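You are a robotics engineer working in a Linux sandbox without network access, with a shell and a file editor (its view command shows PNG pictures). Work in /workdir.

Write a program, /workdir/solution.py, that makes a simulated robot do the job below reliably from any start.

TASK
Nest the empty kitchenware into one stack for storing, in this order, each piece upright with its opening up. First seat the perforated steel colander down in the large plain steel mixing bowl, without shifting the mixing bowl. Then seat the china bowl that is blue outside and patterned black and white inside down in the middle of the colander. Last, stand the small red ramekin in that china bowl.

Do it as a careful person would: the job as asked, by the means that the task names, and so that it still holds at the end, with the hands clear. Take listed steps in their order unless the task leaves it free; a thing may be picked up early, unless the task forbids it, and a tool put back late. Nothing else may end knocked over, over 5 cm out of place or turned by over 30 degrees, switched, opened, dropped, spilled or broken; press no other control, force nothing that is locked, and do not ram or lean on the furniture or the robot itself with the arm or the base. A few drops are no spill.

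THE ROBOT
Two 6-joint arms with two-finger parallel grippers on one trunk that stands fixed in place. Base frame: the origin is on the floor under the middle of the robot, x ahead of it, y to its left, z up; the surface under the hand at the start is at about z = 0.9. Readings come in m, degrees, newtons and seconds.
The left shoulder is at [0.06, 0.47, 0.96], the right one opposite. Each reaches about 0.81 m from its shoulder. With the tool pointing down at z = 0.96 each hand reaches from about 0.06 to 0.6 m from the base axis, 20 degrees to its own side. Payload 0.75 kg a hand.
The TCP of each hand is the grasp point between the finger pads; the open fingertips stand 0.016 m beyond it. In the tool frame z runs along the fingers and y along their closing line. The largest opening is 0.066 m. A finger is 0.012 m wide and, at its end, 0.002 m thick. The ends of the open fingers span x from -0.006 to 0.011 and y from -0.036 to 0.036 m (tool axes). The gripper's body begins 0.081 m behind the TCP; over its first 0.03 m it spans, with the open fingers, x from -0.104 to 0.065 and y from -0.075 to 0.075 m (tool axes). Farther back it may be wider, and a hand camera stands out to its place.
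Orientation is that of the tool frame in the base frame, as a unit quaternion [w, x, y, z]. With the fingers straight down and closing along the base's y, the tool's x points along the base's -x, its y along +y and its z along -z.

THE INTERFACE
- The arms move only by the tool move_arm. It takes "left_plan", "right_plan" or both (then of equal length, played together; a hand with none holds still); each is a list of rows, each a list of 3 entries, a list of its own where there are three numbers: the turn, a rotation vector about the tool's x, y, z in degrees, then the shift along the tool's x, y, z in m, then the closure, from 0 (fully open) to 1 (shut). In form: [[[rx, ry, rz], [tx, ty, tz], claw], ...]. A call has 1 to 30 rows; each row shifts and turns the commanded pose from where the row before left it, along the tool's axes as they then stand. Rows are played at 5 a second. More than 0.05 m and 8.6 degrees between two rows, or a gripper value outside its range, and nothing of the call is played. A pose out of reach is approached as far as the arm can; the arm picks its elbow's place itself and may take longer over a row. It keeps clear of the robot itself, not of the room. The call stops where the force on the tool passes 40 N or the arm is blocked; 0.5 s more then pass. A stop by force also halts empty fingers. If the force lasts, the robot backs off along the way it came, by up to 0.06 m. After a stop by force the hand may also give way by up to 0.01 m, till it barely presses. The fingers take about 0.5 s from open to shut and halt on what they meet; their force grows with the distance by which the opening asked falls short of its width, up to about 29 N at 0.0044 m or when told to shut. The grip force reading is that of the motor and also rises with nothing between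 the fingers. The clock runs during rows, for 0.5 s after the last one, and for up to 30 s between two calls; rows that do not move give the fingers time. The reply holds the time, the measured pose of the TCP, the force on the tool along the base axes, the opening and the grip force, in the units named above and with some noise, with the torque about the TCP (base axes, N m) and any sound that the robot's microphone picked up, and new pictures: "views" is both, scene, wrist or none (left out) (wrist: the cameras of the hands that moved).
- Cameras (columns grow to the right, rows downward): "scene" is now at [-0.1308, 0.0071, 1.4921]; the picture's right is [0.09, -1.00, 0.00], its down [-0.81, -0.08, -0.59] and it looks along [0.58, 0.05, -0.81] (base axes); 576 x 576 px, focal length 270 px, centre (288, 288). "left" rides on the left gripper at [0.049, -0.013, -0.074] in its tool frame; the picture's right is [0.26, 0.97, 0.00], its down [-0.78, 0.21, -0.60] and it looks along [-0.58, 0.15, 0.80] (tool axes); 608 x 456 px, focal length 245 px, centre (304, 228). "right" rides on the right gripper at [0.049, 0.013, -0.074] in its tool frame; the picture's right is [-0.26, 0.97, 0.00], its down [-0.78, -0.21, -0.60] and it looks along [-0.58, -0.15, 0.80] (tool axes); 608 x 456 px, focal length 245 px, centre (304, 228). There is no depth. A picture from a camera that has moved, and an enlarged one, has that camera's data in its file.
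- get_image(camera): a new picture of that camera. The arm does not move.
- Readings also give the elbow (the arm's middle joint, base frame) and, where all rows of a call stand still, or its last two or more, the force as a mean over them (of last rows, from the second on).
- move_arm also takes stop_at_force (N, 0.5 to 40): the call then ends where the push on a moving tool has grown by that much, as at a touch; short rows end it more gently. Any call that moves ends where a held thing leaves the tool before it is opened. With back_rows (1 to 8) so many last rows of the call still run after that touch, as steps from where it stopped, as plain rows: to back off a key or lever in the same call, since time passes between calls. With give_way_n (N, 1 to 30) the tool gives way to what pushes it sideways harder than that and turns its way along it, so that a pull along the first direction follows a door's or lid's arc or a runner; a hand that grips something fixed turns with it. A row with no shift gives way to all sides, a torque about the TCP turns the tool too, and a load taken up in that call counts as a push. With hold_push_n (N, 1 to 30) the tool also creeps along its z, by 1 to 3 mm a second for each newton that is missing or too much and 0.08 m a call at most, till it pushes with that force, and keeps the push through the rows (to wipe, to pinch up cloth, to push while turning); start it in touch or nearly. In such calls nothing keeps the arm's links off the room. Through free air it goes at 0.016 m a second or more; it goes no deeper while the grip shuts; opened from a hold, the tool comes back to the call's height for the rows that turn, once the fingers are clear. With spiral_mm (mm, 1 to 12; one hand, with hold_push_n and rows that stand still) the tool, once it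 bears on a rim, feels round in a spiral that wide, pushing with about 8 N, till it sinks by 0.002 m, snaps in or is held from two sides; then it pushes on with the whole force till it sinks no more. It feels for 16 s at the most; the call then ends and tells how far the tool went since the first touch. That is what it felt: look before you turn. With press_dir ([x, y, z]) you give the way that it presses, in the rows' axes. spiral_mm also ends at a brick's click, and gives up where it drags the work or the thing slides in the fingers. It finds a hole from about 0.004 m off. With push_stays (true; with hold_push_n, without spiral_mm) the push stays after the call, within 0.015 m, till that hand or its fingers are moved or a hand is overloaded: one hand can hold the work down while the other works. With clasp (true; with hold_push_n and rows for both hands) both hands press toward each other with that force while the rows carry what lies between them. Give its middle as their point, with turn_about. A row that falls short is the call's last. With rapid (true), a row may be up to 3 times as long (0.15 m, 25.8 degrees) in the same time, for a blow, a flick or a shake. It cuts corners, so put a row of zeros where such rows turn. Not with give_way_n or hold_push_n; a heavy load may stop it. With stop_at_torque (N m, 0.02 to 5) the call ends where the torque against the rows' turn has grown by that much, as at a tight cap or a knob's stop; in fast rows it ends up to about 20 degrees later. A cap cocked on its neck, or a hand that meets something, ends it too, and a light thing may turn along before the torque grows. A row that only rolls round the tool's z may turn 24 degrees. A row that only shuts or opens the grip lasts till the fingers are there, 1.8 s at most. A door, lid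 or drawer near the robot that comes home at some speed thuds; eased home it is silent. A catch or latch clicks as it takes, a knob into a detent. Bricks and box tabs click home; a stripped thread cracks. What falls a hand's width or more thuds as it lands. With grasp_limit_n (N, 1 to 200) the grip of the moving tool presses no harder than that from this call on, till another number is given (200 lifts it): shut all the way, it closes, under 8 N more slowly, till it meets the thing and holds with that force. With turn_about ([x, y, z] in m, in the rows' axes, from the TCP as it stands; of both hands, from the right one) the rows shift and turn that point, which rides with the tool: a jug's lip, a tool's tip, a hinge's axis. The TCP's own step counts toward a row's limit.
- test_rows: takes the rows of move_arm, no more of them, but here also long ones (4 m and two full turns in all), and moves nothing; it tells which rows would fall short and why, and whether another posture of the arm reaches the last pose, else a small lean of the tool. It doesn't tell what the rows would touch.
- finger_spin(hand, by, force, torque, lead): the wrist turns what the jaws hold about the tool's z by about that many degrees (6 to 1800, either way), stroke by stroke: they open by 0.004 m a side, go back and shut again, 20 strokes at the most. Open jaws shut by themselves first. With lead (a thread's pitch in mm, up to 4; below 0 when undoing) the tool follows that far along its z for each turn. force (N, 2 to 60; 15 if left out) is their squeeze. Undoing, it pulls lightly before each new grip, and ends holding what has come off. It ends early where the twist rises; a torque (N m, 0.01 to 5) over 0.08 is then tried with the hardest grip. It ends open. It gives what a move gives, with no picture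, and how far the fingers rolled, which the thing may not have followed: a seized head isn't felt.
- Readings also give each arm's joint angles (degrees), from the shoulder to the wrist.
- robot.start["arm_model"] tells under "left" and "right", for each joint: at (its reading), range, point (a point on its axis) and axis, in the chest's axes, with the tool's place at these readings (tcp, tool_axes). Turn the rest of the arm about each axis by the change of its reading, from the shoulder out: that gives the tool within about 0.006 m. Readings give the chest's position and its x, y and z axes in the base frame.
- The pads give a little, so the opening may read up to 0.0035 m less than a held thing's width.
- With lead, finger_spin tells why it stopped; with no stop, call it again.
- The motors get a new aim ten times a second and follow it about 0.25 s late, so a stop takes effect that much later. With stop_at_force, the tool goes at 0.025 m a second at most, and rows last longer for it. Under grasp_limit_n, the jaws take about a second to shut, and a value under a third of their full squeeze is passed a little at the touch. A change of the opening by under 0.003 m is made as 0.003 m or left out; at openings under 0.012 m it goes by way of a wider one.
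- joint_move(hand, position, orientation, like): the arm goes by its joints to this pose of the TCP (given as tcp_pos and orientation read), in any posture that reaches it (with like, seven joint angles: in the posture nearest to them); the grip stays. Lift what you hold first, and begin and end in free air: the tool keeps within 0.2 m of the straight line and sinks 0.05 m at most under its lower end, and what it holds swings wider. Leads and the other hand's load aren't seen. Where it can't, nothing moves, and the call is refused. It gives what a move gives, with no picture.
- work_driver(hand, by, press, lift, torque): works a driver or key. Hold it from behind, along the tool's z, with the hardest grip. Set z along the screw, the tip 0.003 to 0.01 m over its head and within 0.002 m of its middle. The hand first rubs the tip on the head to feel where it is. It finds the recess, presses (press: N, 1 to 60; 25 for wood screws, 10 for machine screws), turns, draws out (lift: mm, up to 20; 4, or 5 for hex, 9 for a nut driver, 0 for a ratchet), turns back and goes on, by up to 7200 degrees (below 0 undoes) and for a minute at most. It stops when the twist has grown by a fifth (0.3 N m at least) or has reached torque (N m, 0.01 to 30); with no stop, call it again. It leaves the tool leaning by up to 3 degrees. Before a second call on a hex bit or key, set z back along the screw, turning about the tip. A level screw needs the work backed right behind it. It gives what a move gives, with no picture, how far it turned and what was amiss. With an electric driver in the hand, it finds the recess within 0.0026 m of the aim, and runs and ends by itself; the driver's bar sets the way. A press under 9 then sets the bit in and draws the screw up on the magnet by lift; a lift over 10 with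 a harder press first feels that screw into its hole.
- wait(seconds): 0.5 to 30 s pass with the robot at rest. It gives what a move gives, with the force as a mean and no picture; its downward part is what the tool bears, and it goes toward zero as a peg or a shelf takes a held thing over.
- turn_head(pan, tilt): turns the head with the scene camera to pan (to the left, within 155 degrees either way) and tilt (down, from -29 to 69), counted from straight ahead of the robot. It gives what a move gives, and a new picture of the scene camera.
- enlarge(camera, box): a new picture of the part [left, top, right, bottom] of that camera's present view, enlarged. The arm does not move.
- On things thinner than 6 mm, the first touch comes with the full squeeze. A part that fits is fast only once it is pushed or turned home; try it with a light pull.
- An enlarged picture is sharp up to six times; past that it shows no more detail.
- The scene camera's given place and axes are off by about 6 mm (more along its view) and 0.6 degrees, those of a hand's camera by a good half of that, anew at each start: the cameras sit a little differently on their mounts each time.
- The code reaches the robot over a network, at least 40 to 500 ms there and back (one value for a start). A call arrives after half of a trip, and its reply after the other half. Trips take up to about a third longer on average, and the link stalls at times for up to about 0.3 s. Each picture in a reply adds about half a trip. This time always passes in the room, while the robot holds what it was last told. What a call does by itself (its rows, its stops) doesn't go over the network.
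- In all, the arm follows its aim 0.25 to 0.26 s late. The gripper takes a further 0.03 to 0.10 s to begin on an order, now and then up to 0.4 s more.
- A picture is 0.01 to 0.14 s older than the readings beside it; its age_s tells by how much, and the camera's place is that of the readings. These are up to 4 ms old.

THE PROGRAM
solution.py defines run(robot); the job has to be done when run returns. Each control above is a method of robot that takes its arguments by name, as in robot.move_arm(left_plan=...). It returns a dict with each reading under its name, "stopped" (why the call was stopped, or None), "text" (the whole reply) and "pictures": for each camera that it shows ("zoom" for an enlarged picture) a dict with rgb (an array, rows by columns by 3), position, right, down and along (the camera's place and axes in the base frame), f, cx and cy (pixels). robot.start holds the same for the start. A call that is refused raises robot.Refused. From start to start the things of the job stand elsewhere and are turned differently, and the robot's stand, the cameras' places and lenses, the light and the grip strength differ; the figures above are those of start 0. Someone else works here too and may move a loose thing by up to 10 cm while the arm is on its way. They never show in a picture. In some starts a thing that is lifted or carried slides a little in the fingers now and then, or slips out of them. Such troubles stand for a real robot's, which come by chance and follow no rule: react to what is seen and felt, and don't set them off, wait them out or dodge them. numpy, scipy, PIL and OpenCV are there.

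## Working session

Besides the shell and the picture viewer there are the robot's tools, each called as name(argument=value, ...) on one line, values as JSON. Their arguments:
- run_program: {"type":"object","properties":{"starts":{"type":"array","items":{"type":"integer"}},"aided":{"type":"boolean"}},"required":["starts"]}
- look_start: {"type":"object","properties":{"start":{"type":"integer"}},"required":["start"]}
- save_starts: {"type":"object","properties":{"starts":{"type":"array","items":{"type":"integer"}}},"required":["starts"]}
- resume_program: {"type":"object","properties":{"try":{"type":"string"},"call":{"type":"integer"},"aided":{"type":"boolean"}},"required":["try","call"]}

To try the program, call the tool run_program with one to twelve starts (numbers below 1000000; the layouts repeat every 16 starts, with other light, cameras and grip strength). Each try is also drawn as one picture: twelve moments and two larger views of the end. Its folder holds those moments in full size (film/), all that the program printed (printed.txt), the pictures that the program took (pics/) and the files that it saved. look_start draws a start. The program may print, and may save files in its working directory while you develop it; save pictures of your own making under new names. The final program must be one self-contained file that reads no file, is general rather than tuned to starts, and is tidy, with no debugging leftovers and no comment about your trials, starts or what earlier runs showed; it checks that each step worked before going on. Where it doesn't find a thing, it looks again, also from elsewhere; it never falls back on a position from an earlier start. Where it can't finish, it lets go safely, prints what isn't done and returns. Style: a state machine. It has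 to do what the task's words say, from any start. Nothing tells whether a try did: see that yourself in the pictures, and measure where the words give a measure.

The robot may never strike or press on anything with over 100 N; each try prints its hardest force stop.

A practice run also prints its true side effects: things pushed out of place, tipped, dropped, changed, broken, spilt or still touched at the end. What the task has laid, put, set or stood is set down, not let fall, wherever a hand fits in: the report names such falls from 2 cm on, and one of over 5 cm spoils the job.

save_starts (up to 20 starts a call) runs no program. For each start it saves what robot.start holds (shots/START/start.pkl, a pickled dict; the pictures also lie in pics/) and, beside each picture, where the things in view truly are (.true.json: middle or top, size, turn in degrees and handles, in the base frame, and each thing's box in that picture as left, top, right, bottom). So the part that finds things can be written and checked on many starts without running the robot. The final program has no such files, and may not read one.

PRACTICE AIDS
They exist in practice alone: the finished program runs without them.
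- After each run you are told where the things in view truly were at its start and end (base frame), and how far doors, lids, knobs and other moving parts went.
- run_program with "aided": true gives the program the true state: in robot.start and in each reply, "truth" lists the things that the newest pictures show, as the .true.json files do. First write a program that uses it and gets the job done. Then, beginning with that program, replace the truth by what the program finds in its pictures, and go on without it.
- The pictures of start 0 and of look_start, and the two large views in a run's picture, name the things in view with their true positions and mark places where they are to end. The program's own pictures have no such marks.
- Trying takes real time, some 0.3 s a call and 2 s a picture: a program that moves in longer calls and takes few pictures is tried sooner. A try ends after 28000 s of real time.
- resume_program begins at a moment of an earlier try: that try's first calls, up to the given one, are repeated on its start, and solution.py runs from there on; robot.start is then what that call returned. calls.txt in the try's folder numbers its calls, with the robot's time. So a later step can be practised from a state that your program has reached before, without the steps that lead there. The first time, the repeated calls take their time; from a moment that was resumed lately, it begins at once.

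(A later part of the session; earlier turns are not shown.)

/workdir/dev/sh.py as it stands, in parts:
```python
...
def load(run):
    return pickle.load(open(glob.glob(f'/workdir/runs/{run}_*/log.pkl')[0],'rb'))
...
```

```bash
cd /workdir/dev && python3 summ.py 10 | cut -c1-200; sed -n '/== locate china/,$p' ../runs/010_start22/dev.txt | head -60 | cut -c1-190
```

```text
2(2) t=174 F=33 | col drop 8 t5>2 m0 | ser drop 19 t11>1 m1 | ram drop 9 t9>1 m1 || 0/974/1 6/971/1 1/963/1
       china bowl: the fingers did not get round its rim
4(4) t=161 F=38 | col drop 11 t5>3 m1 | ser drop 18 t7>1 m1 | ram drop 7 t2>1 m1 || 0/974/1 4/971/1 1/963/1
6(6) t=181 F=32 | col drop 7 t4>2 m3 | ser drop 11 t10>1 m3 | ram drop 7 t1>1 m3 || 1/974/1 5/971/1 0/963/1
       china bowl: it is not in the fingers
17(1) t=376 F=29 | col drop 6 t4>3 m0 | ser drop 9 t10>3 m0 | ram drop 9 t9>3 m0 || 1/974/3 5/971/3 1/962/3
       china bowl: it does not go down into the stack
       china bowl: the fingers did not get round its rim
       china bowl: the fingers did not get round its rim
       china bowl: it is not where it was
       china bowl: the fingers did not get round its rim
       china bowl: a move was stopped: stopped in row 10 (right hand): the force on the tool passed its limit at 52 N (the readings are from after the stop); the commanded pose is now the measured one
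19(3) t=173 F=34 | col drop 12 t4>3 m1 | ser drop 7 t10>2 m1 | ram drop 1 t1>2 m1 || 0/974/2 4/971/2 1/963/2
       colander: it is not where it was
22(6) t=333 F=31 | col drop 6 t4>3 m3 || 0/974/3 411/937/0 350/923/0
       china bowl: it is not where it was
       china bowl: the fingers did not get round its rim
       china bowl: the fingers did not get round its rim
       china bowl: the fingers did not get round its rim
       china bowl: the fingers did not get round its rim
       china bowl: the fingers did not get round its rim
       china bowl: the fingers did not get round its rim
       china bowl: the fingers did not get round its rim
       Not done: nesting the china bowl, the ramekin.
29(13) t=112 F=33 | col drop 9 t4>2 m0 || 1/974/3 32/983/19 306/923/0
       china bowl: it does not show over the stack
       china bowl: a move was stopped: stopped in row 1 (right hand): the held thing left the tool; the commanded pose is now the measured one
       china bowl: no hand reaches it
       china bowl: no hand reaches it
       china bowl: no hand reaches it
       china bowl: no hand reaches it
       china bowl: no hand reaches it
       china bowl: no hand reaches it
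       Not done: nesting the china bowl, the ramekin.
39(7) t=185 F=38 | col drop 3 t2>3 m8 | ser drop 9 t9>3 m8 | ram drop 7 t6>3 m8 || 1/974/3 4/971/3 1/963/3
46(14) t=229 F=36 | col drop 8 t6>3 m5 | ser drop 12 t12>1 m4 | ram drop 23 t8>1 m4 || 0/974/1 4/971/1 1/963/1
       china bowl: it is not where it was
47(15) t=176 F=28 | col drop 7 t5>3 m1 | ser drop 20 t9>3 m1 | ram drop 2 t1>3 m1 || 1/974/3 4/971/3 1/962/3
== locate china bowl t=80.1
   #45 fit chi s s=0.89 move=[0.3 3.7 2.8] axis=[-0.2 -0.5] err=[2.4 4.  3.3] true=[ 368. -430.  937.] tilt 0
      colour_match 0.83
      plan_pinch right -97 [r 90 d 25 [16.  9.]] gap 0.046 cost 13.2
== sight_stack china bowl t=81.5
   #47 fit col s s=0.78 move=[ 0.1 -0.   0.1] axis=[3.1 2. ] err=[1.7 0.8 0.2] true=[ 397. -100.  974.] tilt 3
   #48 l t=90.2 p=[ 257.9  141.3 1278.4] lag=[ 0.1 -0.9 -1.3] F=24 gap=34.2 over=-20 
   #49 fit col l s=0.81 move=[  4.8  30.1 -19. ] axis=[ 4.3 -0.6] err=[  5.1  33.7 -18.9] true=[ 397. -100.  974.] tilt 3
   #50 fit col l s=0.83 move=[ 0.4 -0.8 -0.3] axis=[ 4.6 -0.7] err=[  5.2  33.  -19.2] true=[ 397. -100.  974.] tilt 3
== approach china bowl t=90.2
   #51 r t=95.0 p=[ 371.1 -537.1 1034.6] lag=[0.8 1.  2.3] F=8 gap=45.9 over=-146 
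== close_in china bowl t=95.0
   #52 fit chi r s=0.21 FAIL move=[ 4.3 16.2 -7. ] axis=[0.2 2.8] err=[-5.8 96.7 -6.4] true=[ 383. -511.  937.] tilt 0
china bowl: it is not where it was
== recover china bowl t=95.0
   #53 r t=98.5 p=[ 374.1 -547.9 1074.1] lag=[-0.8  2.1 -2.1] F=17 gap=45.9 over=-112 
   #54 r t=100.7 p=[ 375.3 -548.6 1142.6] lag=[-0.4  0.4 -1.1] F=14 gap=45.9 over=-66 
   #55 r t=102.7 p=[ 302.8 -471.4 1156.7] lag=[ 2.9 -1.5 -3.2] F=16 gap=45.9 over=-123 
   #56 l t=106.1 p=[ 300.3  467.4 1164.9] lag=[ 0.2 -2.7  5. ] F=5 gap=34.2 over=-123 
== locate china bowl t=106.1
   #58 fit chi s s=0.40 FAIL move=[ 8.8 23.  18.2] axis=[-4.7  3. ] err=[ 25.5 431.5  53.5] true=[ 383. -511.  937.] tilt 0
   #58 fit chi s s=0.49 FAIL move=[-44.1  22.   73. ] axis=[-1.9  6.9] err=[-29.2 427.9 108.4] true=[ 383. -511.  937.] tilt 0
   #60 fit chi s s=0.92 move=[-3.4  3.3  2.9] axis=[-0.  -0.3] err=[3.6 4.5 3.4] true=[ 383. -511.  937.] tilt 0
      colour_match 0.83
      plan_pinch right 98 [r 90 d 25 [16.  9.]] gap 0.046 cost 13.3
== sight_stack china bowl t=110.2
   #62 fit col s s=0.78 move=[-0.  -0.   0.1] axis=[3.1 2. ] err=[1.7 0.8 0.1] true=[ 397. -100.  974.] tilt 3
   #63 l t=118.7 p=[ 256.2  140.4 1278. ] lag=[-1.6 -1.8 -1.7] F=12 gap=34.2 over=-20 
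   #64 fit col l s=0.78 move=[  5.   29.8 -19.7] axis=[ 4.2 -0.3] err=[  5.5  33.1 -19.6] true=[ 397. -100.  974.] tilt 3
   #65 fit col l s=0.84 move=[ 0.2 -0.3  0.3] axis=[ 4.6 -0.7] err=[  5.3  33.2 -19.3] true=[ 397. -100.  974.] tilt 3
== approach china bowl t=118.7
   #66 r t=126.3 p=[ 356.1 -411.2 1147.1] lag=[ -6.5  -7.8 114.8] F=15 gap=45.9 over=-199 
   #67 r t=127.5 p=[ 356.2 -411.1 1147.4] lag=[ -6.4  -7.7 115.1] F=14 gap=45.9 over=-199 
== close_in china bowl t=127.5
   #68 fit chi r s=0.98 move=[-10.  -19.8  16.1] axis=[1.  4.5] err=[ -4.1 -21.3  16.8] true=[ 383. -511.  937.] tilt 0
   #69 r t=129.5 p=[ 356.6 -411.  1147.5] lag=[-14.5  20.6 200.7] F=6 gap=45.9 over=-237 
   #70 r t=130.8 p=[ 358.2 -414.4 1147. ] lag=[-22.3  48.  207.6] F=6 gap=45.9 over=-223 
china bowl: the fingers did not get round its rim
== recover china bowl t=130.8
   #71 r t=132.1 p=[ 358.7 -415.  1146.5] lag=[ 58.8  54.9 -13.4] F=11 gap=45.9 over=-123 
   #72 l t=135.5 p=[ 299.3  468.5 1164.4] lag=[-0.8 -1.6  4.5] F=6 gap=34.2 over=-123 
== locate china bowl t=135.5
   #74 fit chi s s=0.39 FAIL move=[ 8.5 23.  18.6] axis=[-4.6  3. ] err=[ 25.1 431.4  53.9] true=[ 383. -511.  937.] tilt 0
   #74 fit chi s s=0.49 FAIL move=[-47.    3.4  74.6] axis=[-2.6 -2.8] err=[-31.6 415.7 109.8] true=[ 383. -511.  937.] tilt 0
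   #76 fit chi s s=0.91 move=[-3.3  3.3  2.9] axis=[-0.  -0.3] err=[3.7 4.5 3.4] true=[ 383. -511.  937.] tilt 0
      colour_match 0.83
      plan_pinch right 98 [r 90 d 25 [16.  9.]] gap 0.046 cost 13.4
== sight_stack china bowl t=139.7
   #78 fit col s s=0.78 move=[-0.   0.   0.1] axis=[3.1 2. ] err=[1.7 0.8 0.2] true=[ 397. -100.  974.] tilt 3
   #79 l t=148.4 p=[ 256.9  142.3 1278. ] lag=[-0.9  0.1 -1.7] F=20 gap=34.2 over=-20 
   #80 fit col l s=0.77 move=[  4.7  29.4 -20.2] axis=[ 3.9 -0.3] err=[  5.4  32.7 -20.1] true=[ 397. -100.  974.] tilt 3
   #81 fit col l s=0.84 move=[ 0.5 -0.1  0.6] axis=[ 4.6 -0.7] err=[  5.1  33.  -19.4] true=[ 397. -100.  974.] tilt 3
== approach china bowl t=148.4
   #82 r t=151.4 p=[ 359.8 -414.9 1147.3] lag=[ -2.8 -11.6 115. ] F=6 gap=45.9 over=-199 
   #83 r t=152.7 p=[ 359.9 -415.  1147.3] lag=[ -2.7 -11.7 115. ] F=6 gap=45.9 over=-199 
== close_in china bowl t=152.7
   #84 fit chi r s=0.98 move=[-10.1 -18.9  15.6] axis=[1.1 4.6] err=[ -4.3 -20.4  16.2] true=[ 383. -511.  937.] tilt 0
   #85 r t=154.7 p=[ 361.  -417.  1147.4] lag=[ -6.2   9.7 201.3] F=9 gap=45.9 over=-241 
   #86 r t=157.8 p=[ 369.9 -435.5 1142.9] lag=[ -2.2  15.1 204.2] F=15 gap=45.9 over=-231 
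china bowl: the fingers did not get round its rim
```

```bash
cd /workdir/dev && sed -n '/== locate china/,$p' ../runs/010_start17/dev.txt | head -75 | cut -c1-190
```

```text
== locate china bowl t=53.2
   #42 fit chi s s=0.91 move=[-5.4  5.4  4.3] axis=[0.  0.1] err=[-10.4   0.4   4.8] true=[ 335. -440.  937.] tilt 0
      colour_match 0.78
      plan_pinch right -99 [r 90 d 25 [16. -0.]] gap 0.046 cost 13.0
== sight_stack china bowl t=54.3
   #44 fit col s s=0.80 move=[ 0.4 -0.3 -0.5] axis=[ 3.3 -1.1] err=[-4.3 -3.8 -0.8] true=[331. -93. 974.] tilt 3
   #45 l t=60.4 p=[ 207.4  156.1 1294.7] lag=[-2.3  0.6 -2.3] F=26 gap=33.7 over=-15 
   #46 fit col l s=0.83 move=[  6.3  32.6 -12.4] axis=[ 2.1 -4.6] err=[  3.4  32.6 -12.6] true=[331. -93. 974.] tilt 3
   #47 fit col l s=0.86 move=[ 0.5 -0.2 -0.4] axis=[ 2.6 -4.6] err=[  3.3  32.4 -13. ] true=[331. -93. 974.] tilt 3
== approach china bowl t=60.4
   #48 r t=63.3 p=[ 310.5 -549.4 1035.1] lag=[-0.2  1.5  2. ] F=7 gap=46.0 over=-205 
== close_in china bowl t=63.3
   #49 fit chi r s=0.91 move=[13.8  6.3 12.9] axis=[-1.9 -3.3] err=[ 8.4  5.2 13.5] true=[ 335. -440.  937.] tilt 0
   #50 r t=65.7 p=[ 327.  -528.9  980.2] lag=[-0.8 -0.1  2.4] F=7 gap=46.0 over=-240 
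   #51 r t=67.1 p=[ 328.8 -524.8  972.7] lag=[-0.1 -0.3  2.8] F=7 gap=46.0 over=-244 
== grasp china bowl t=67.1
   #52 r t=69.1 p=[ 329.2 -524.1  971.5] lag=[0.3 0.4 1.6] F=5 gap=7.8 over=-244 
== lift china bowl t=69.1
   #53 r t=73.0 p=[ 328.5 -524.4 1159.7] lag=[-1.9 -2.5 -3.5] F=18 gap=7.5 over=-103 
   #54 fit chi r s=0.85 move=[-2.   0.4 -9.6] axis=[1.2 4.7] err=[ 6.1  1.1 10.6] true=[ 335. -440. 1113.] tilt 10
== carry china bowl t=73.0
      plan_seating side -70 tip 12 foot [0.  0.  9.2] now [  15.8 -346.8  129.9] grip [r 89 d 24 [21. -1.]] read [r 89 d 11 [21. -1.]]
   #55 r t=78.7 p=[ 235.8  -74.4 1163.1] lag=[-1.1  0.1 -1.8] F=26 gap=7.4 over=-15 
   #56 fit chi r s=0.83 move=[ -0.3   3.3 -10.9] axis=[-1.7 -4.7] err=[-12.1  -0.6 -12.8] true=[ 333.  -93. 1147.] tilt 5
== lower china bowl t=78.7
   #57 fit chi sl s=0.77 move=[ 9.1 -0.4 25.2] axis=[-3.9 -0.2] err=[-1.2 -4.   0.5] true=[ 333.  -92. 1146.] tilt 5
   #57 fit col sl s=0.84 move=[ 0.  -0.3 -0.3] axis=[ 3.3 -0.9] err=[-4.2 -4.3 -0.6] true=[331. -93. 974.] tilt 3
      plan_seating side -70 tip 11 foot [0.  0.  6.5] now [ 10.2   0.4 168.2] grip [r 87 d 23 [22. -3.]] read [r 97 d 30 [18. -0.]]
   #59 r t=81.9 p=[ 246.8  -69.3 1076.8] lag=[  2.3   5.1 -16.1] F=25 gap=7.4 over=-45 
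   #60 fit chi sl s=0.96 move=[-1.9  0.3 -1.1] axis=[10.2 -1.3] err=[-3.9 -2.9 -0. ] true=[ 337.  -90. 1034.] tilt 10
   #60 fit col sl s=0.79 move=[ 0.1 -0.  -0.5] axis=[ 3.4 -1.1] err=[-4.2 -3.8 -0.8] true=[331. -93. 974.] tilt 3
      plan_seating side -70 tip 10 foot [0.  0.  4.4] now [ 2.2  4.2 58.3] grip [r 85 d 20 [20. -4.]] read [r 96 d 27 [17. -1.]]
   #62 r t=83.7 p=[ 247.7  -69.8 1073.6] lag=[ 5.9  9.7 14.2] F=25 gap=7.4 over=-73 
   #63 fit chi sl s=0.95 move=[-0.1 -0.4  0.2] axis=[10.1 -1.2] err=[-4.1 -2.9 -0.1] true=[ 338.  -91. 1031.] tilt 10
   #63 fit col sl s=0.78 move=[ 0.  -0.  -0.5] axis=[ 3.4 -1.2] err=[-4.3 -3.8 -0.8] true=[331. -93. 974.] tilt 3
      plan_seating side -70 tip 10 foot [0.  0.  4.7] now [ 3.1  3.2 55. ] grip [r 85 d 20 [20. -4.]] read [r 96 d 27 [17. -1.]]
   #65 r t=85.9 p=[ 246.8  -73.5 1058.1] lag=[ 8.8 10.5 30.3] F=23 gap=7.4 over=-99 
   #66 fit chi sl s=0.92 move=[ 0.7  0.7 -0.1] axis=[10.1 -1.5] err=[-4.1 -3.1  0.1] true=[ 338.  -93. 1015.] tilt 10
   #66 fit col sl s=0.78 move=[ 0.1 -0.  -0.8] axis=[ 3.5 -1.3] err=[-4.4 -3.6 -1.1] true=[331. -93. 974.] tilt 3
      plan_seating side -70 tip 10 foot [0.  0.  4.8] now [ 3.1  1.1 39.1] grip [r 86 d 20 [20. -4.]] read [r 96 d 26 [17. -1.]]
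   #68 r t=87.8 p=[ 247.   -74.8 1052. ] lag=[12.3 10.  46.8] F=22 gap=7.4 over=-115 
   #69 fit chi sl s=0.86 move=[ 0.2  0.2 -0.8] axis=[10.  -1.3] err=[-3.6 -3.3 -0.8] true=[ 338.  -94. 1009.] tilt 10
   #69 fit col sl s=0.78 move=[ 0.2 -0.  -0.8] axis=[ 3.5 -1.3] err=[-4.2 -3.6 -1.1] true=[331. -93. 974.] tilt 3
      plan_seating side -70 tip 10 foot [0.  0.  4.4] now [ 3.7 -0.2 32.5] grip [r 86 d 19 [20. -3.]] read [r 97 d 25 [17. -0.]]
   #71 r t=89.6 p=[ 246.5  -75.1 1051. ] lag=[15.4  9.1 52.6] F=22 gap=7.4 over=-123 
   #72 fit chi sl s=0.87 move=[ 0.8 -0.3 -0.3] axis=[10.  -1.6] err=[-3.3 -4.5 -0.6] true=[ 338.  -93. 1007.] tilt 10
   #72 fit col sl s=0.77 move=[ 0.1 -0.  -0.8] axis=[ 3.6 -1.3] err=[-4.4 -3.6 -1.1] true=[331. -93. 974.] tilt 3
      plan_seating side -70 tip 11 foot [0.  0.  5.1] now [ 4.  -0.2 30. ] grip [r 87 d 18 [20. -3.]] read [r 97 d 25 [17.  0.]]
   #74 r t=91.6 p=[ 247.5  -75.4 1052.1] lag=[19.   8.1 52. ] F=20 gap=7.4 over=-124 
   #75 fit chi sl s=0.86 move=[ 0.7 -0.6 -1.3] axis=[10.6 -2.5] err=[-2.3 -4.6 -1.9] true=[ 338.  -94. 1007.] tilt 11
   #75 fit col sl s=0.78 move=[ 0.1 -0.1 -0.6] axis=[ 3.5 -1.1] err=[-4.3 -3.9 -0.9] true=[331. -93. 974.] tilt 3
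      plan_seating side -70 tip 11 foot [0.  0.  5.1] now [ 4.6 -0.7 28.9] grip [r 88 d 17 [20. -3.]] read [r 98 d 24 [17. -0.]]
   #77 r t=93.5 p=[ 247.5  -75.6 1052.6] lag=[23.3  6.6 51.8] F=19 gap=7.4 over=-125 
   #78 fit chi sl s=0.86 move=[-0.  -0.2 -0.1] axis=[10.6 -2.7] err=[-2.3 -4.9 -1.4] true=[ 338.  -94. 1007.] tilt 11
   #78 fit col sl s=0.77 move=[ 0.1 -0.1 -0.6] axis=[ 3.5 -1.1] err=[-4.4 -3.8 -0.9] true=[331. -93. 974.] tilt 3
      plan_seating side -70 tip 11 foot [0.  0.  5.1] now [ 4.5 -0.9 29.3] grip [r 88 d 17 [20. -3.]] read [r 98 d 24 [17. -0.]]
   #80 r t=95.5 p=[ 245.4  -75.9 1053.3] lag=[25.6  4.9 52.4] F=22 gap=7.4 over=-125 
   #81 fit chi sl s=0.88 move=[ 0.2 -0.2 -0. ] axis=[11.1 -2.8] err=[-1.6 -5.2 -1.7] true=[ 335.  -94. 1007.] tilt 12
   #81 fit col sl s=0.78 move=[ 0.  -0.1 -0.4] axis=[ 3.4 -1.1] err=[-4.3 -3.9 -0.7] true=[331. -93. 974.] tilt 3
      plan_seating side -70 tip 11 foot [0.  0.  5.1] now [ 1.9 -1.  29.1] grip [r 88 d 17 [20. -3.]] read [r 99 d 24 [17. -0.]]
   #83 r t=97.5 p=[ 245.3  -76.2 1053.5] lag=[28.   2.8 52.6] F=19 gap=7.4 over=-124 
   #84 fit chi sl s=0.89 move=[-0.1  0.2  0.2] axis=[11.1 -2.9] err=[-1.8 -5.2 -1.3] true=[ 335.  -94. 1007.] tilt 12
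   #84 fit col sl s=0.80 move=[ 0.1 -0.1 -0.5] axis=[ 3.4 -1.1] err=[-4.3 -4.  -0.8] true=[331. -93. 974.] tilt 3
      plan_seating side -70 tip 11 foot [0.  0.  5.1] now [ 1.8 -1.1 29.5] grip [r 88 d 17 [20. -3.]] read [r 99 d 24 [17.  0.]]
   #86 r t=99.5 p=[ 245.7  -75.9 1053.7] lag=[30.8  1.  52.8] F=22 gap=7.4 over=-123 
   #87 fit chi sl s=0.91 move=[-0.2  0.3  0.4] axis=[11.  -3.3] err=[-2.5 -4.3 -1.6] true=[ 336.  -94. 1008.] tilt 12
   #87 fit col sl s=0.80 move=[-0.  -0.1 -0.4] axis=[ 3.4 -1.1] err=[-4.4 -4.  -0.7] true=[331. -93. 974.] tilt 3
      plan_seating side -70 tip 11 foot [0.  0.  5.1] now [ 2.2  0.1 30.2] grip [r 88 d 18 [20. -3.]] read [r 98 d 25 [17. -0.]]
   #89 r t=101.3 p=[ 245.4  -76.3 1053.8] lag=[32.9 -1.1 53.1] F=8 gap=7.4 over=-121 
   #90 fit chi sl s=0.89 move=[ 0.  -0.2 -0.1] axis=[11.  -3.2] err=[-2.8 -5.  -1.4] true=[ 336.  -94. 1008.] tilt 12
   #90 fit col sl s=0.79 move=[-0.  -0.1 -0.4] axis=[ 3.4 -1. ] err=[-4.3 -4.  -0.6] true=[331. -93. 974.] tilt 3
      plan_seating side -70 tip 11 foot [0.  0.  5.1] now [ 1.9 -0.6 30.4] grip [r 88 d 18 [20. -3.]] read [r 98 d 25 [17. -0.]]
   #92 r t=103.2 p=[ 245.1  -76.7 1054.5] lag=[34.8 -3.7 53.7] F=12 gap=7.4 over=-118 
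   #93 fit chi sl s=0.90 move=[0.  0.1 0.2] axis=[10.9 -3. ] err=[-2.  -4.4 -1.6] true=[ 335.  -95. 1009.] tilt 12
   #93 fit col sl s=0.79 move=[ 0.1 -0.1 -0.5] axis=[ 3.4 -1.1] err=[-4.2 -3.9 -0.8] true=[331. -93. 974.] tilt 3
```

```bash
cd /workdir/dev && python3 - <<'E'
import pickle,numpy as np
np.set_printoptions(precision=3,suppress=True,linewidth=200)
s=pickle.load(open('/workdir/shots/1/start.pkl','rb'))
m=s['arm_model']['right']
for k in m: print(k,np.array(m[k]))
L=pickle.load(open('/workdir/runs/010_start17/log.pkl','rb'))['log']
for n in (48,53,55,59,62,65,68,71,77): print(n,L[n]['right_joint angles'],L[n]['right_elbow'])
print(L[68]['text'][:900])
L=pickle.load(open('/workdir/runs/010_start22/log.pkl','rb'))['log']
for n in (51,56,66,67,69,70,86): print(n,L[n]['right_joint angles'],L[n]['right_elbow'])
print(L[66]['text'][:900])
E
grep -h "plan_seating side" ../runs/0{08,09,10}_start*/dev.txt | awk '{print $3}' | sort -n | uniq -c | tr '\n' ' '
```

```text
at [ 36.87  -1.13   0.    60.74   0.14 120.88  36.82]
range [[-175.  175.]
 [-104.   70.]
 [   0.    0.]
 [   2.  178.]
 [-175.  175.]
 [-105.  126.]
 [-175.  175.]]
point [[ 0.06  -0.47  -0.048]
 [ 0.06  -0.47   0.   ]
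 [ 0.06  -0.47   0.   ]
 [ 0.103 -0.438  0.301]
 [ 0.241 -0.334  0.402]
 [ 0.31  -0.283  0.453]
 [ 0.309 -0.283  0.348]]
axis [[ 0.     0.     1.   ]
 [-0.6    0.8    0.   ]
 [ 0.     0.     0.   ]
 [-0.6    0.8    0.   ]
 [ 0.69   0.518  0.506]
 [-0.601  0.799  0.002]
 [-0.008 -0.004 -1.   ]]
slides [False False False False False False False]
tcp [ 0.308 -0.283  0.253]
tool_axes [[-1.    -0.001  0.007]
 [-0.001  1.    -0.004]
 [-0.007 -0.004 -1.   ]]
48 [-29.4, -15.2, 0.0, 112.6, 15.7, 88.4, -21.4] [0.0422, -0.4599, 1.265]
53 [-23.0, -12.2, 0.0, 85.6, 17.0, 109.9, -7.8] [0.0549, -0.4679, 1.266]
55 [76.0, 17.8, 0.0, 48.4, -23.7, 110.9, 173.6] [0.0961, -0.3259, 1.2272]
59 [68.3, 18.0, 0.0, 62.7, -7.3, 100.3, 175.2] [0.1151, -0.3311, 1.2269]
62 [68.1, 17.8, 0.0, 63.7, -7.3, 99.6, 175.2] [0.115, -0.3319, 1.2268]
65 [67.9, 16.2, 0.0, 69.1, -7.0, 95.3, 175.2] [0.1129, -0.3401, 1.2319]
68 [67.9, 15.7, 0.0, 70.9, -6.9, 93.8, 175.2] [0.1119, -0.3418, 1.233]
71 [67.7, 15.2, 0.0, 71.8, -6.7, 92.9, 175.2] [0.1119, -0.3441, 1.2342]
77 [67.2, 14.9, 0.0, 72.0, -5.7, 92.5, 175.2] [0.1122, -0.3461, 1.2349]
clock: 87.8
left_tcp_pos: [0.2072, 0.155, 1.2952]
left_orientation: [0.204, 0.519, 0.821, -0.122]
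left_force: [-1.6, 2.1, -1.5]
left_torque: [0.0, -0.03, 0.01]
left_finger_gap: 0.0337
left_grasp_force: 0.0
left_joint angles: [65.6, -3.6, 0.0, 49.4, -1.1, 106.7, 0.3]
left_elbow: [0.0768, 0.433, 1.263]
right_tcp_pos: [0.247, -0.0748, 1.052]
right_orientation: [0.054, 0.807, 0.588, 0.028]
right_force: [6.3, 21.3, 2.3]
right_torque: [-0.28, 0.36, -0.01]
right_finger_gap: 0.0074
right_grasp_force: 25.1
right_joint angles: [67.9, 15.7, 0.0, 70.9, -6.9, 93.8, 175.2]
right_elbow: [0.1119, -0.3418, 1.233]
right hand out of reach, approached as far as the arm can: row 3 (row 3: joint 6 at its end (1 is at the shoulder); short by 0.005 m and 1.0 degrees)
right joints allow a turn about the tool's z of: [0.0, -350.0]
chest position: [0.0, -0.0, 0.9599]
chest axes: [[1.0, 0.0, 0.0], [0.0, 1.0, 0.0], 
51 [-20.7, -0.1, 0.0, 97.0, 13.8, 95.5, -15.0] [0.115, -0.4911, 1.2601]
56 [-0.7, -18.7, 0.0, 90.7, 0.5, 108.9, -0.5] [0.0199, -0.469, 1.263]
66 [21.8, -15.1, 0.0, 91.1, -16.1, 95.9, 175.1] [0.041, -0.478, 1.2648]
67 [21.8, -15.0, 0.0, 91.0, -16.1, 95.9, 175.1] [0.041, -0.478, 1.2648]
69 [21.8, -14.9, 0.0, 90.9, -16.1, 95.9, 175.3] [0.0419, -0.4771, 1.265]
70 [21.2, -14.7, 0.0, 90.9, -16.4, 95.9, 175.3] [0.0429, -0.477, 1.265]
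86 [17.1, -12.7, 0.0, 89.7, -17.0, 96.2, 175.2] [0.053, -0.472, 1.266]
clock: 126.3
left_tcp_pos: [0.256, 0.1388, 1.278]
left_orientation: [0.223, 0.475, 0.842, -0.122]
left_force: [0.3, 1.2, 1.0]
left_torque: [0.16, 0.21, -0.03]
left_finger_gap: 0.0342
left_grasp_force: 0.0
left_joint angles: [59.8, -0.8, 0.0, 51.2, -0.8, 100.1, 0.6]
left_elbow: [0.088, 0.422, 1.261]
right_tcp_pos: [0.3561, -0.4112, 1.1471]
right_orientation: [0.126, 0.967, 0.204, 0.089]
right_force: [-9.2, -4.8, -11.4]
right_torque: [0.13, -0.35, 0.13]
right_finger_gap: 0.0459
right_grasp_force: 0.1
right_joint angles: [21.8, -15.1, 0.0, 91.1, -16.1, 95.9, 175.1]
right_elbow: [0.041, -0.478, 1.2648]
right hand out of reach, approached as far as the arm can: row 24 (row 24: joint 6 at its end (1 is at the shoulder); short by 0.002 m and 3.0 degrees)
right joints allow a turn about the tool's z of: [0.0, -350.0]
chest position: [0.0, 0.0001, 0.9599]
chest axes: [[1.0, 0.0, 0.0], [0.0, 1.0, 
     15 -70      24 -60      19 -50      54 -40      56 -30      49 -20      26 -10       7 -0     186 0       1 9      28 10      38 20      25 30       1 69       5 70 
```

```bash
cd /workdir/dev && sed -n '/== locate china/,$p' ../runs/010_start29/dev.txt | head -48 | cut -c1-190; echo; sed -n '/== locate china/,/== locate ram/p' ../runs/010_start2/dev.txt | head -24 | cut -c1-190
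```

```text
== locate china bowl t=53.9
   #38 fit chi s s=1.00 move=[-2.6  4.   2.3] axis=[0.2 0.1] err=[-6.7 -3.1  2.8] true=[ 379. -328.  937.] tilt 0
      colour_match 0.67
      plan_pinch right -86 [r 90 d 25 [16. -0.]] gap 0.046 cost 11.1
== sight_stack china bowl t=55.1
   #40 fit col s s=0.79 move=[ 0.6 -0.  -0.5] axis=[2.4 0.1] err=[-4.9 -6.6 -0.5] true=[401.   0. 974.] tilt 2
   #41 l t=61.8 p=[ 234.9  222.9 1302.8] lag=[-0.8  0.  -3. ] F=20 gap=34.4 over=-23 
   #42 fit col l s=0.65 move=[ 5.3 17.2  3.9] axis=[-5.1  1.2] err=[8.6 9.4 4.1] true=[401.   0. 974.] tilt 2
   #43 fit col l s=0.83 move=[14.6 -9.9 -1.2] axis=[0.5 0.2] err=[17.2  0.5  2.6] true=[401.   0. 974.] tilt 2
== approach china bowl t=61.8
   #44 r t=65.2 p=[ 382.  -441.8 1037.4] lag=[ 0.5 -0.4  4.3] F=7 gap=46.1 over=-168 
== close_in china bowl t=65.2
   #45 fit chi r s=0.99 move=[ 7.  -0.  -6.2] axis=[-0.4  2.1] err=[ 2.9 -5.9 -5.7] true=[ 379. -328.  937.] tilt 0
   #46 r t=67.9 p=[ 387.9 -425.5  969.8] lag=[ 1.  -1.7  4.3] F=7 gap=46.1 over=-202 
   #47 r t=69.4 p=[ 386.9 -422.4  963. ] lag=[ 0.6 -1.8  5.3] F=7 gap=46.1 over=-207 
== grasp china bowl t=69.4
   #48 r t=71.3 p=[ 387.2 -421.1  962.5] lag=[ 0.9 -0.5  4.8] F=10 gap=7.6 over=-207 
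== lift china bowl t=71.3
   #49 r t=75.3 p=[ 386.8 -424.4 1135. ] lag=[-0.5 -2.6 -6.4] F=18 gap=2.2 over=-90 
   #50 fit chi r s=0.88 move=[-3.5 -1.4 -3.1] axis=[2.9 2.1] err=[ 0.9 -7.6  4.3] true=[ 375. -330. 1099.] tilt 3
== carry china bowl t=75.3
      plan_seating side -30 tip 10 foot [0.  0.  5.8] now [ -20.1 -332.1  131.7] grip [r 88 d 24 [17. -3.]] read [r 88 d 30 [17. -3.]]
   #51 r t=80.5 p=[ 312.   -43.5 1131.2] lag=[-0.8  0.8 -8.3] F=33 gap=5.9 over=-17 
   #52 fit chi r s=0.44 FAIL move=[  2.4   0.2 -23.1] axis=[10.  0.] err=[ 22.   12.1 100.9] true=[368. -22. 987.] tilt 31
   #52 fit chi r s=0.54 move=[-16.7   2.2 -17.8] axis=[ 1.7 13.9] err=[  8.2   5.  106.8] true=[368. -22. 987.] tilt 31
== lower china bowl t=80.5
   #53 fit chi sl s=0.27 FAIL move=[ 34.  -18.2  10.2] axis=[ 2.8 12.2] err=[ 35.7 -13.6 126.8] true=[374. -19. 983.] tilt 19
   #53 fit chi sl s=0.43 FAIL move=[ -5.5  10.9 -72.9] axis=[-7.9  0.6] err=[ 3.2 23.1 43.2] true=[374. -19. 983.] tilt 19
china bowl: it does not show over the stack
== recover china bowl t=80.5
== put_back china bowl t=80.5
   #55 r t=83.1 p=[ 313.1  -43.2 1133.3] lag=[ 2.4  5.9 -8.6] F=12 gap=0.0 over=-56 stopped in row 1 (right hand): the held thing left the tool; the commanded pose is now the measured one
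china bowl: a move was stopped: stopped in row 1 (right hand): the held thing left the tool; the commanded pose is now the measured one
== recover china bowl t=83.1
   #56 r t=85.0 p=[ 313.   -43.3 1133.5] lag=[-0.1 -0.1  0.2] F=10 gap=14.0 over=-17 
   #57 r t=87.4 p=[ 300.1  -47.8 1170.7] lag=[ 0.7  0.7 -5.8] F=14 gap=14.0 over=-3 
   #58 r t=88.9 p=[ 299.7  -46.2 1180.3] lag=[ 1.2  3.9 -9.7] F=26 gap=14.0 over=-17 
   #59 r t=92.2 p=[ 303.  -471.  1156.9] lag=[ 2.9 -1.  -2.8] F=10 gap=14.0 over=-123 
   #60 l t=95.1 p=[ 298.2  469.4 1160.5] lag=[-1.9 -0.6  0.8] F=6 gap=34.4 over=-123 
== locate china bowl t=95.1
   #62 fit chi s s=0.99 move=[-13.6 -10.4   7.7] axis=[15.1 11.5] err=[-3.  -5.6 -1.1] true=[374. -19. 983.] tilt 19
china bowl: no hand reaches it
== recover china bowl t=96.3
== locate china bowl t=96.3
   #64 fit chi s s=0.99 move=[-13.6 -10.4   7.7] axis=[15.1 11.5] err=[-3.  -5.6 -1.1] true=[374. -19. 983.] tilt 19
china bowl: no hand reaches it
== recover china bowl t=99.5
== locate china bowl t=99.5

== locate china bowl t=49.7
   #41 fit chi s s=0.99 move=[-1.5  1.6  0.7] axis=[-0.3 -0.1] err=[2.8 3.7 1.2] true=[ 371. -272.  937.] tilt 0
      colour_match 0.72
      plan_pinch left 143 [r 91 d 20 [54. -9.]] gap 0.046 cost 54.1
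      plan_pinch right -87 [r 89 d 24 [14. 27.]] gap 0.046 cost 21.0
== sight_stack china bowl t=50.8
   #43 fit col s s=0.77 move=[ 1.  -0.  -0.6] axis=[2.2 0.3] err=[ 4.6  0.8 -0.6] true=[450.  50. 974.] tilt 2
   #44 l t=56.3 p=[ 260.2  257.4 1315.6] lag=[-2.8  1.5  1. ] F=20 gap=34.0 over=-16 
   #45 fit col l s=0.70 move=[ -2.4  19.6 -15.1] axis=[ 0.9 -1.7] err=[  3.6  22.6 -15.1] true=[450.  50. 974.] tilt 2
   #46 fit col l s=0.83 move=[-0.3  1.3  1.3] axis=[ 2.7 -2.5] err=[  1.4  24.7 -13.8] true=[450.  50. 974.] tilt 2
== approach china bowl t=56.3
   #47 r t=58.3 p=[ 384.7 -400.9 1146. ] lag=[-28.  -26.9 120.6] F=21 gap=45.9 over=-82 
== close_in china bowl t=58.3
   #48 fit chi r s=0.98 move=[-3.9 -4.3  3.6] axis=[-0.8  1. ] err=[-0.2 -1.7  4.1] true=[ 371. -272.  937.] tilt 0
   #49 r t=61.2 p=[ 395.  -366.6 1054.7] lag=[-12.6 -29.3 113. ] F=18 gap=45.9 over=-101 
   #50 r t=63.0 p=[ 376.4 -362.3 1043.7] lag=[-12.1 -29.1 108.9] F=21 gap=45.9 over=-124 
china bowl: the fingers did not get round its rim
== recover china bowl t=63.0
   #51 r t=66.1 p=[ 371.3 -359.9 1134.4] lag=[-35.7 -18.4  85.2] F=14 gap=45.9 over=-64 
   #52 r t=66.9 p=[ 371.3 -359.9 1134.6] lag=[-23.6  10.7  -2.1] F=9 gap=45.9 over=-34 
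   #53 r t=68.8 p=[ 274.  -458.2 1158.5] lag=[-26.2  11.9  -1.3] F=15 gap=45.9 over=-123 
   #54 l t=71.4 p=[ 298.9  467.4 1163.6] lag=[-1.3 -2.5  3.8] F=7 gap=34.0 over=-123 
== locate china bowl t=71.4
   #56 fit chi s s=0.38 FAIL move=[  6.7 -20.5  21.5] axis=[-4.4 -3.3] err=[ 91.6 304.4  56.7] true=[ 371. -272.  937.] tilt 0
```

```bash
cd /workdir/dev && sed -n '/does not go down/,$p' ../runs/010_start17/dev.txt | grep -v "fit col\|colour_m" | head -90 | cut -c1-150 | grep -v "fit chi s\| l t=" | head -64; python3 - <<'E'
import pickle,numpy as np
L=pickle.load(open('/workdir/runs/010_start2/log.pkl','rb'))['log']
for n in (47,49,51): print(n,L[n]['right_joint angles'],[l for l in L[n]['text'].split('\n') if 'reach' in l])
L=pickle.load(open('/workdir/runs/010_start17/log.pkl','rb'))['log']
p0={}
for x in L:
    for t in x.get('truth') or []:
        if t['name']=='large glass bowl':
            if p0 and np.linalg.norm(np.array(t['centre'])-p0['c'])>.003: print('glass bowl moved at',x['n'],t['centre'])
            p0={'c':np.array(t['centre'])}
E
```

```text
china bowl: it does not go down into the stack
== recover china bowl t=107.1
== put_back china bowl t=107.1
   #99 r t=109.5 p=[ 281.2  -66.2 1165.1] lag=[42.6  7.7 14.2] F=28 gap=7.4 over=-16 
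   #100 r t=114.9 p=[ 451.5 -500.9 1182.9] lag=[124.4  32.9  32. ] F=29 gap=7.4 over=-113 
   #101 fit chi r s=0.86 move=[-2.9  0.5 -9.1] axis=[5.8 7.8] err=[-0.3 -1.9  8.3] true=[ 454. -414. 1134.] tilt 14
   #102 r t=118.9 p=[ 409.4 -542.2  994.5] lag=[115.7  15.9  28. ] F=15 gap=7.4 over=-276 
   #103 r t=121.3 p=[ 404.6 -528.5  973.9] lag=[110.9  12.5  28.3] F=16 gap=7.3 over=-302 
   #104 r t=122.9 p=[ 404.8 -527.5  975.5] lag=[111.1  13.5  29.9] F=15 gap=14.6 over=-302 
   #105 r t=126.5 p=[ 479.6 -525.9 1020.5] lag=[114.6  31.4  32.7] F=16 gap=14.3 over=-223 
   #106 r t=128.7 p=[ 518.7 -505.9 1155.2] lag=[118.7  37.9  13.5] F=20 gap=14.3 over=-83 
   #107 r t=130.5 p=[ 416.6 -440.7 1167.5] lag=[116.7  29.3   7.6] F=19 gap=14.3 over=-123 
== locate china bowl t=133.5
      plan_pinch right -119 [r 90 d 25 [16. -0.]] gap 0.046 cost 11.3
== sight_stack china bowl t=135.9
== approach china bowl t=142.2
   #118 r t=145.4 p=[ 478.  -498.4 1037.3] lag=[113.7  31.5   4.2] F=19 gap=46.3 over=-190 
== close_in china bowl t=145.4
   #119 fit chi r s=0.97 move=[ 9.4 13.   7. ] axis=[-0.2 -4.1] err=[ 2.4 11.9  7.6] true=[ 425. -431.  937.] tilt 0
   #120 r t=148.1 p=[ 455.9 -509.1  982.6] lag=[108.7  23.8  12.9] F=12 gap=46.3 over=-260 
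   #121 r t=149.8 p=[ 456.6 -511.4  980.1] lag=[108.3  11.3  26.7] F=26 gap=47.1 over=-269 
china bowl: the fingers did not get round its rim
== recover china bowl t=149.8
   #122 r t=153.4 p=[ 522.9 -497.1 1003.3] lag=[108.6  36.9   6.3] F=11 gap=46.3 over=-191 
   #123 r t=155.7 p=[ 558.6 -480.4 1133. ] lag=[109.3  42.3 -10.1] F=15 gap=46.3 over=-65 
   #124 r t=157.9 p=[ 410.8 -441.4 1149. ] lag=[110.9  28.6 -10.9] F=19 gap=46.3 over=-123 
== locate china bowl t=160.9
      plan_pinch right -129 [r 90 d 25 [16. -0.]] gap 0.046 cost 11.1
== sight_stack china bowl t=163.4
== approach china bowl t=169.6
   #135 r t=173.1 p=[ 484.6 -480.9 1015.6] lag=[104.6  32.9 -17.5] F=19 gap=46.3 over=-190 
== close_in china bowl t=173.1
   #136 fit chi r s=0.95 move=[ 8.7 12.2  6. ] axis=[-0.4 -3.6] err=[ 2.5 10.6  6.6] true=[ 455. -425.  937.] tilt 0
   #137 r t=175.5 p=[ 465.6 -494.7  991.8] lag=[101.1  26.    0.5] F=8 gap=46.1 over=-245 
   #138 r t=177.5 p=[ 465.6 -484.2  965. ] lag=[99.6 27.3 -0.7] F=7 gap=46.1 over=-255 
china bowl: the fingers did not get round its rim
== recover china bowl t=177.5
   #139 r t=180.9 p=[ 524.9 -484.6  995.1] lag=[101.5  37.9 -14.4] F=11 gap=46.3 over=-183 
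   #140 r t=183.5 p=[ 562.9 -452.3 1131.1] lag=[104.5  42.9 -12.1] F=12 gap=46.3 over=-63 
   #141 r t=184.3 p=[ 559.9 -451.7 1126.3] lag=[260.   18.3 -33.6] F=7 gap=46.3 over=-123 
== locate china bowl t=187.3
      plan_pinch right -128 [r 90 d 25 [16. -0.]] gap 0.046 cost 11.2
== sight_stack china bowl t=189.7
== approach china bowl t=195.8
   #152 r t=199.3 p=[ 600.8 -521.   976. ] lag=[221.   19.5 -57.1] F=17 gap=46.4 over=-182 
== close_in china bowl t=199.3
   #153 fit chi r s=0.25 FAIL move=[ 7.2  7.6 -1.4] axis=[0.3 0.3] err=[ 0.5  3.4 -0.9] true=[ 453. -450.  937.] tilt 0
china bowl: it is not where it was
== recover china bowl t=199.3
   #154 r t=202.7 p=[ 676.8 -560.   981.8] lag=[123.7  -6.3 -70.8] F=14 gap=46.3 over=-33 
   #155 r t=204.9 p=[ 709.2 -586.5 1046.8] lag=[123.2 -52.5 -93.4] F=6 gap=46.3 over=-17 
   #156 r t=208.1 p=[ 498.3 -393.7 1104.8] lag=[198.4  76.3 -55.1] F=20 gap=46.3 over=-123 
== locate china bowl t=211.1
      plan_pinch right -128 [r 90 d 25 [16. -0.]] gap 0.046 cost 11.1
== sight_stack china bowl t=213.6
== approach china bowl t=219.9
   #167 r t=223.4 p=[ 536.4 -462.3  977.3] lag=[156.6  78.1 -55.8] F=6 gap=46.3 over=-182 
== close_in china bowl t=223.4
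   #168 fit chi r s=0.75 move=[10.7 11.3  1.3] axis=[-0.9 -1.8] err=[4.7 8.5 1.8] true=[ 453. -450.  937.] tilt 0
   #169 r t=227.2 p=[ 523.8 -453.4  952.9] lag=[157.7  96.8 -52.8] F=7 gap=47.1 over=-198 
   #170 r t=228.6 p=[ 524.5 -450.8  942.8] lag=[156.9  97.5 -55.3] F=7 gap=46.9 over=-201 
china bowl: the fingers did not get round its rim
== recover china bowl t=228.6
   #171 r t=233.6 p=[ 648.6 -469.5  949. ] lag=[166.2  26.5 -72.8] F=12 gap=46.3 over=-103 
47 [4.8, 9.4, 0.0, 64.5, 14.7, 125.2, 6.6] ['right hand out of reach, approached as far as the arm can: row 5 (row 5: joint 5 at its end (1 is at the shoulder); short by 0.02 m and 4.0 degrees)']
49 [8.2, 14.9, 0.0, 76.9, 17.4, 114.5, 5.5] []
51 [9.7, 10.5, 0.0, 67.2, 20.2, 125.6, 11.7] ['right hand out of reach, approached as far as the arm can: row 13 (row 13: joint 5 at its end (1 is at the shoulder); short by 0.01 m and 0.0 degrees)']
glass bowl moved at 154 [0.623, -0.528, 0.939]
glass bowl moved at 155 [0.642, -0.534, 0.938]
glass bowl moved at 171 [0.711, -0.564, 0.938]
```

```bash
cd /workdir/dev && python3 - <<'E'
import pickle,numpy as np,glob,re,collections
L=pickle.load(open('/workdir/runs/010_start2/log.pkl','rb'))['log']
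x=L[47]; print([k for k in x]); print(x['text'][520:]); print(len(x['kw']['right_plan']), L[46]['clock'], x['clock'])
C=collections.Counter()
for d in sorted(glob.glob('/workdir/runs/0*_start*')):
    try: L=pickle.load(open(d+'/log.pkl','rb'))['log']
    except Exception: continue
    for i,x in enumerate(L):
        if x['call']!='move_arm': continue
        for l in x['text'].split('\n'):
            if 'out of reach' in l or 'short by' in l:
                rows=len(list(x['kw'].values())[0]); 
                prev=[y['clock'] for y in L[:i] if 'clock' in y][-1]
                print(d[-11:],i,'rows',rows,'dt %.1f'%(x['clock']-prev),l[l.index(':')+2:][:110])
            else: C[re.sub(r'[-\d.]+','#',l)[:70]]+=1
print([k for k in C if not re.match(r'(left|right)_|chest|clock|head',k)])
E
```

```text
['stopped', 'text', 'clock', 'left_tcp_pos', 'left_orientation', 'left_force', 'left_torque', 'left_finger_gap', 'left_grasp_force', 'left_joint angles', 'left_elbow', 'right_tcp_pos', 'right_orientation', 'right_force', 'right_torque', 'right_finger_gap', 'right_grasp_force', 'right_joint angles', 'right_elbow', 'right hand out of reach, approached as far as the arm can', "right joints allow a turn about the tool's z of", 'chest position', 'chest axes', 'head pan, tilt', 'truth', 'call', 'kw', 'n', 'cams']
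ngles: [4.8, 9.4, 0.0, 64.5, 14.7, 125.2, 6.6]
right_elbow: [0.1672, -0.461, 1.246]
right hand out of reach, approached as far as the arm can: row 5 (row 5: joint 5 at its end (1 is at the shoulder); short by 0.02 m and 4.0 degrees)
right joints allow a turn about the tool's z of: [160.0, -180.0]
chest position: [0.0002, -0.0001, 0.9598]
chest axes: [[1.0, 0.0001, 0.0], [-0.0001, 1.0, 0.0], [0.0, 0.0, 1.0]]
head pan, tilt: [0.0, 48.0]Traceback (most recent call last):
  File "<stdin>", line 3, in <module>
KeyError: 'clock'
```

```bash
cd /workdir/dev && python3 - <<'E'
import pickle,numpy as np,glob,re,collections
C=collections.Counter()
for d in sorted(glob.glob('/workdir/runs/0*_start*')):
    try: L=pickle.load(open(d+'/log.pkl','rb'))['log']
    except Exception: continue
    for i,x in enumerate(L):
        if x['call']!='move_arm': continue
        for l in x['text'].split('\n'):
            if 'out of reach' in l or 'short by' in l:
                rows=len(list(x['kw'].values())[0]); 
                prev=[y['clock'] for y in L[:i] if 'clock' in y][-1]
                print(d[-11:],i,'rows',rows,'dt %.1f'%(x['clock']-prev),l[l.index(':')+2:][:130].replace('(1 is at the shoulder)',''))
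            else: C[re.sub(r'[-\d.]+','#',l)[:70]]+=1
print([k for k in C if not re.match(r'(left|right)_|chest|clock|head',k)])
E
```

```text
/005_start0 77 rows 7 dt 1.7 row 5 (row 5: the arm is stretched; short by 0.008 m and 0.0 degrees)
010_start17 62 rows 7 dt 1.8 row 2 (row 2: joint 6 at its end ; short by 0.008 m and 1.0 degrees)
010_start17 65 rows 7 dt 2.2 row 4 (row 4: joint 6 at its end ; short by 0.007 m and 1.0 degrees)
010_start17 68 rows 7 dt 1.9 row 3 (row 3: joint 6 at its end ; short by 0.005 m and 1.0 degrees)
010_start17 71 rows 4 dt 1.8 row 2 (row 2: joint 6 at its end ; short by 0.005 m and 1.0 degrees)
010_start17 74 rows 4 dt 2.0 row 3 (row 3: joint 6 at its end ; short by 0.003 m and 1.0 degrees)
010_start17 77 rows 4 dt 1.9 row 3 (row 3: joint 6 at its end ; short by 0.003 m and 1.0 degrees)
010_start17 80 rows 4 dt 2.0 row 3 (row 3: joint 6 at its end ; short by 0.003 m and 1.0 degrees)
010_start17 89 rows 3 dt 1.8 row 2 (row 2: joint 6 at its end ; short by 0.003 m and 1.0 degrees)
010_start17 99 rows 13 dt 2.4 row 9 (row 9: joint 5 at its end ; short by 0.016 m and 0.0 degrees)
010_start17 100 rows 25 dt 5.4 row 24 (row 24: joint 5 at its end ; short by 0.008 m and 2.0 degrees)
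010_start17 106 rows 10 dt 2.2 row 8 (row 8: joint 5 at its end ; short by 0.007 m and 1.0 degrees)
010_start17 123 rows 10 dt 2.3 row 8 (row 8: joint 5 at its end ; short by 0.011 m and 1.0 degrees)
010_start17 141 rows 9 dt 0.8 row 1 (row 1: joint 3, 5 at its end ; short by 0.004 m and 1.0 degrees)
010_start17 154 rows 28 dt 3.4 row 13 (row 13: the arm is stretched; short by 0.007 m and 0.0 degrees)
010_start17 172 rows 9 dt 1.3 row 3 (row 3: the arm is stretched; short by 0.007 m and 2.0 degrees)
/010_start2 47 rows 11 dt 2.0 row 5 (row 5: joint 5 at its end ; short by 0.02 m and 4.0 degrees)
/010_start2 51 rows 17 dt 3.1 row 13 (row 13: joint 5 at its end ; short by 0.01 m and 0.0 degrees)
/010_start2 52 rows 7 dt 0.8 row 1 (row 1: joint 5 at its end ; short by 0.007 m and 0.0 degrees)
010_start22 66 rows 30 dt 7.6 row 24 (row 24: joint 6 at its end ; short by 0.002 m and 3.0 degrees)
010_start22 69 rows 10 dt 2.0 row 1 (row 1: joint 6 at its end ; short by 0.004 m and 1.0 degrees)
010_start22 70 rows 10 dt 1.3 row 2 (row 2: joint 6 at its end ; short by 0.003 m and 2.0 degrees)
010_start22 71 rows 26 dt 1.3 row 1 (row 1: joint 6 at its end ; short by 0.004 m and 3.0 degrees)
010_start22 82 rows 30 dt 3.0 row 1 (row 1: joint 6 at its end ; short by 0.001 m and 3.0 degrees)
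010_start22 85 rows 10 dt 2.0 row 1 (row 1: joint 6 at its end ; short by 0.004 m and 1.0 degrees)
010_start22 87 rows 29 dt 4.6 row 18 (row 18: joint 5 at its end ; short by 0.005 m and 0.0 degrees)
010_start22 88 rows 8 dt 1.4 row 2 (row 2: joint 5 at its end ; short by 0.01 m and 6.0 degrees)
010_start22 100 rows 30 dt 8.0 row 26 (row 26: joint 6 at its end ; short by 0.011 m and 4.0 degrees)
010_start22 103 rows 10 dt 2.3 row 2 (row 2: joint 6 at its end ; short by 0.012 m and 2.0 degrees)
010_start22 104 rows 7 dt 1.7 row 3 (row 3: joint 6 at its end ; short by 0.005 m and 2.0 degrees)
010_start22 105 rows 28 dt 1.2 row 1 (row 1: joint 6 at its end ; short by 0.003 m and 3.0 degrees)
010_start22 116 rows 30 dt 3.0 row 1 (row 1: joint 6 at its end ; short by 0.001 m and 3.0 degrees)
010_start22 119 rows 10 dt 2.2 row 2 (row 2: joint 6 at its end ; short by 0.013 m and 1.0 degrees)
010_start22 120 rows 6 dt 1.4 row 2 (row 2: joint 6 at its end ; short by 0.005 m and 1.0 degrees)
010_start22 121 rows 28 dt 3.2 row 11 (row 11: joint 5 at its end ; short by 0.005 m and 3.0 degrees)
010_start22 132 rows 30 dt 4.9 row 10 (row 10: joint 5 at its end ; short by 0.005 m and 7.0 degrees)
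010_start22 137 rows 27 dt 1.6 row 3 (row 3: joint 6 at its end ; short by 0.008 m and 7.0 degrees)
010_start22 148 rows 30 dt 3.1 row 1 (row 1: joint 6 at its end ; short by 0.001 m and 3.0 degrees)
010_start22 153 rows 29 dt 6.4 row 27 (row 27: joint 5 at its end ; short by 0.007 m and 0.0 degrees)
010_start22 154 rows 6 dt 1.2 row 1 (row 1: joint 5 at its end ; short by 0.007 m and 1.0 degrees)
010_start22 155 rows 27 dt 4.1 row 15 (row 15: joint 5 at its end ; short by 0.003 m and 7.0 degrees)
010_start22 166 rows 30 dt 6.8 row 19 (row 19: joint 5 at its end ; short by 0.005 m and 7.0 degrees)
010_start22 171 rows 23 dt 3.4 row 12 (row 12: joint 5 at its end ; short by 0.011 m and 6.0 degrees)
010_start46 70 rows 16 dt 4.0 row 15 (row 15: joint 5 at its end ; short by 0.008 m and 0.0 degrees)
["left joints allow a turn about the tool's z of: [#, #]", "right joints allow a turn about the tool's z of: [#, #]", 'heard: thud', 'stopped in row # (right hand): the held thing left the tool; the comma', 'stopped in row # (left hand): the held thing left the tool; the comman', 'the left upper arm leant on something, up to # N', 'stops so far: #, the hardest at # N', 'stopped in row # (right hand): the force on the tool passed its limit ']
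```

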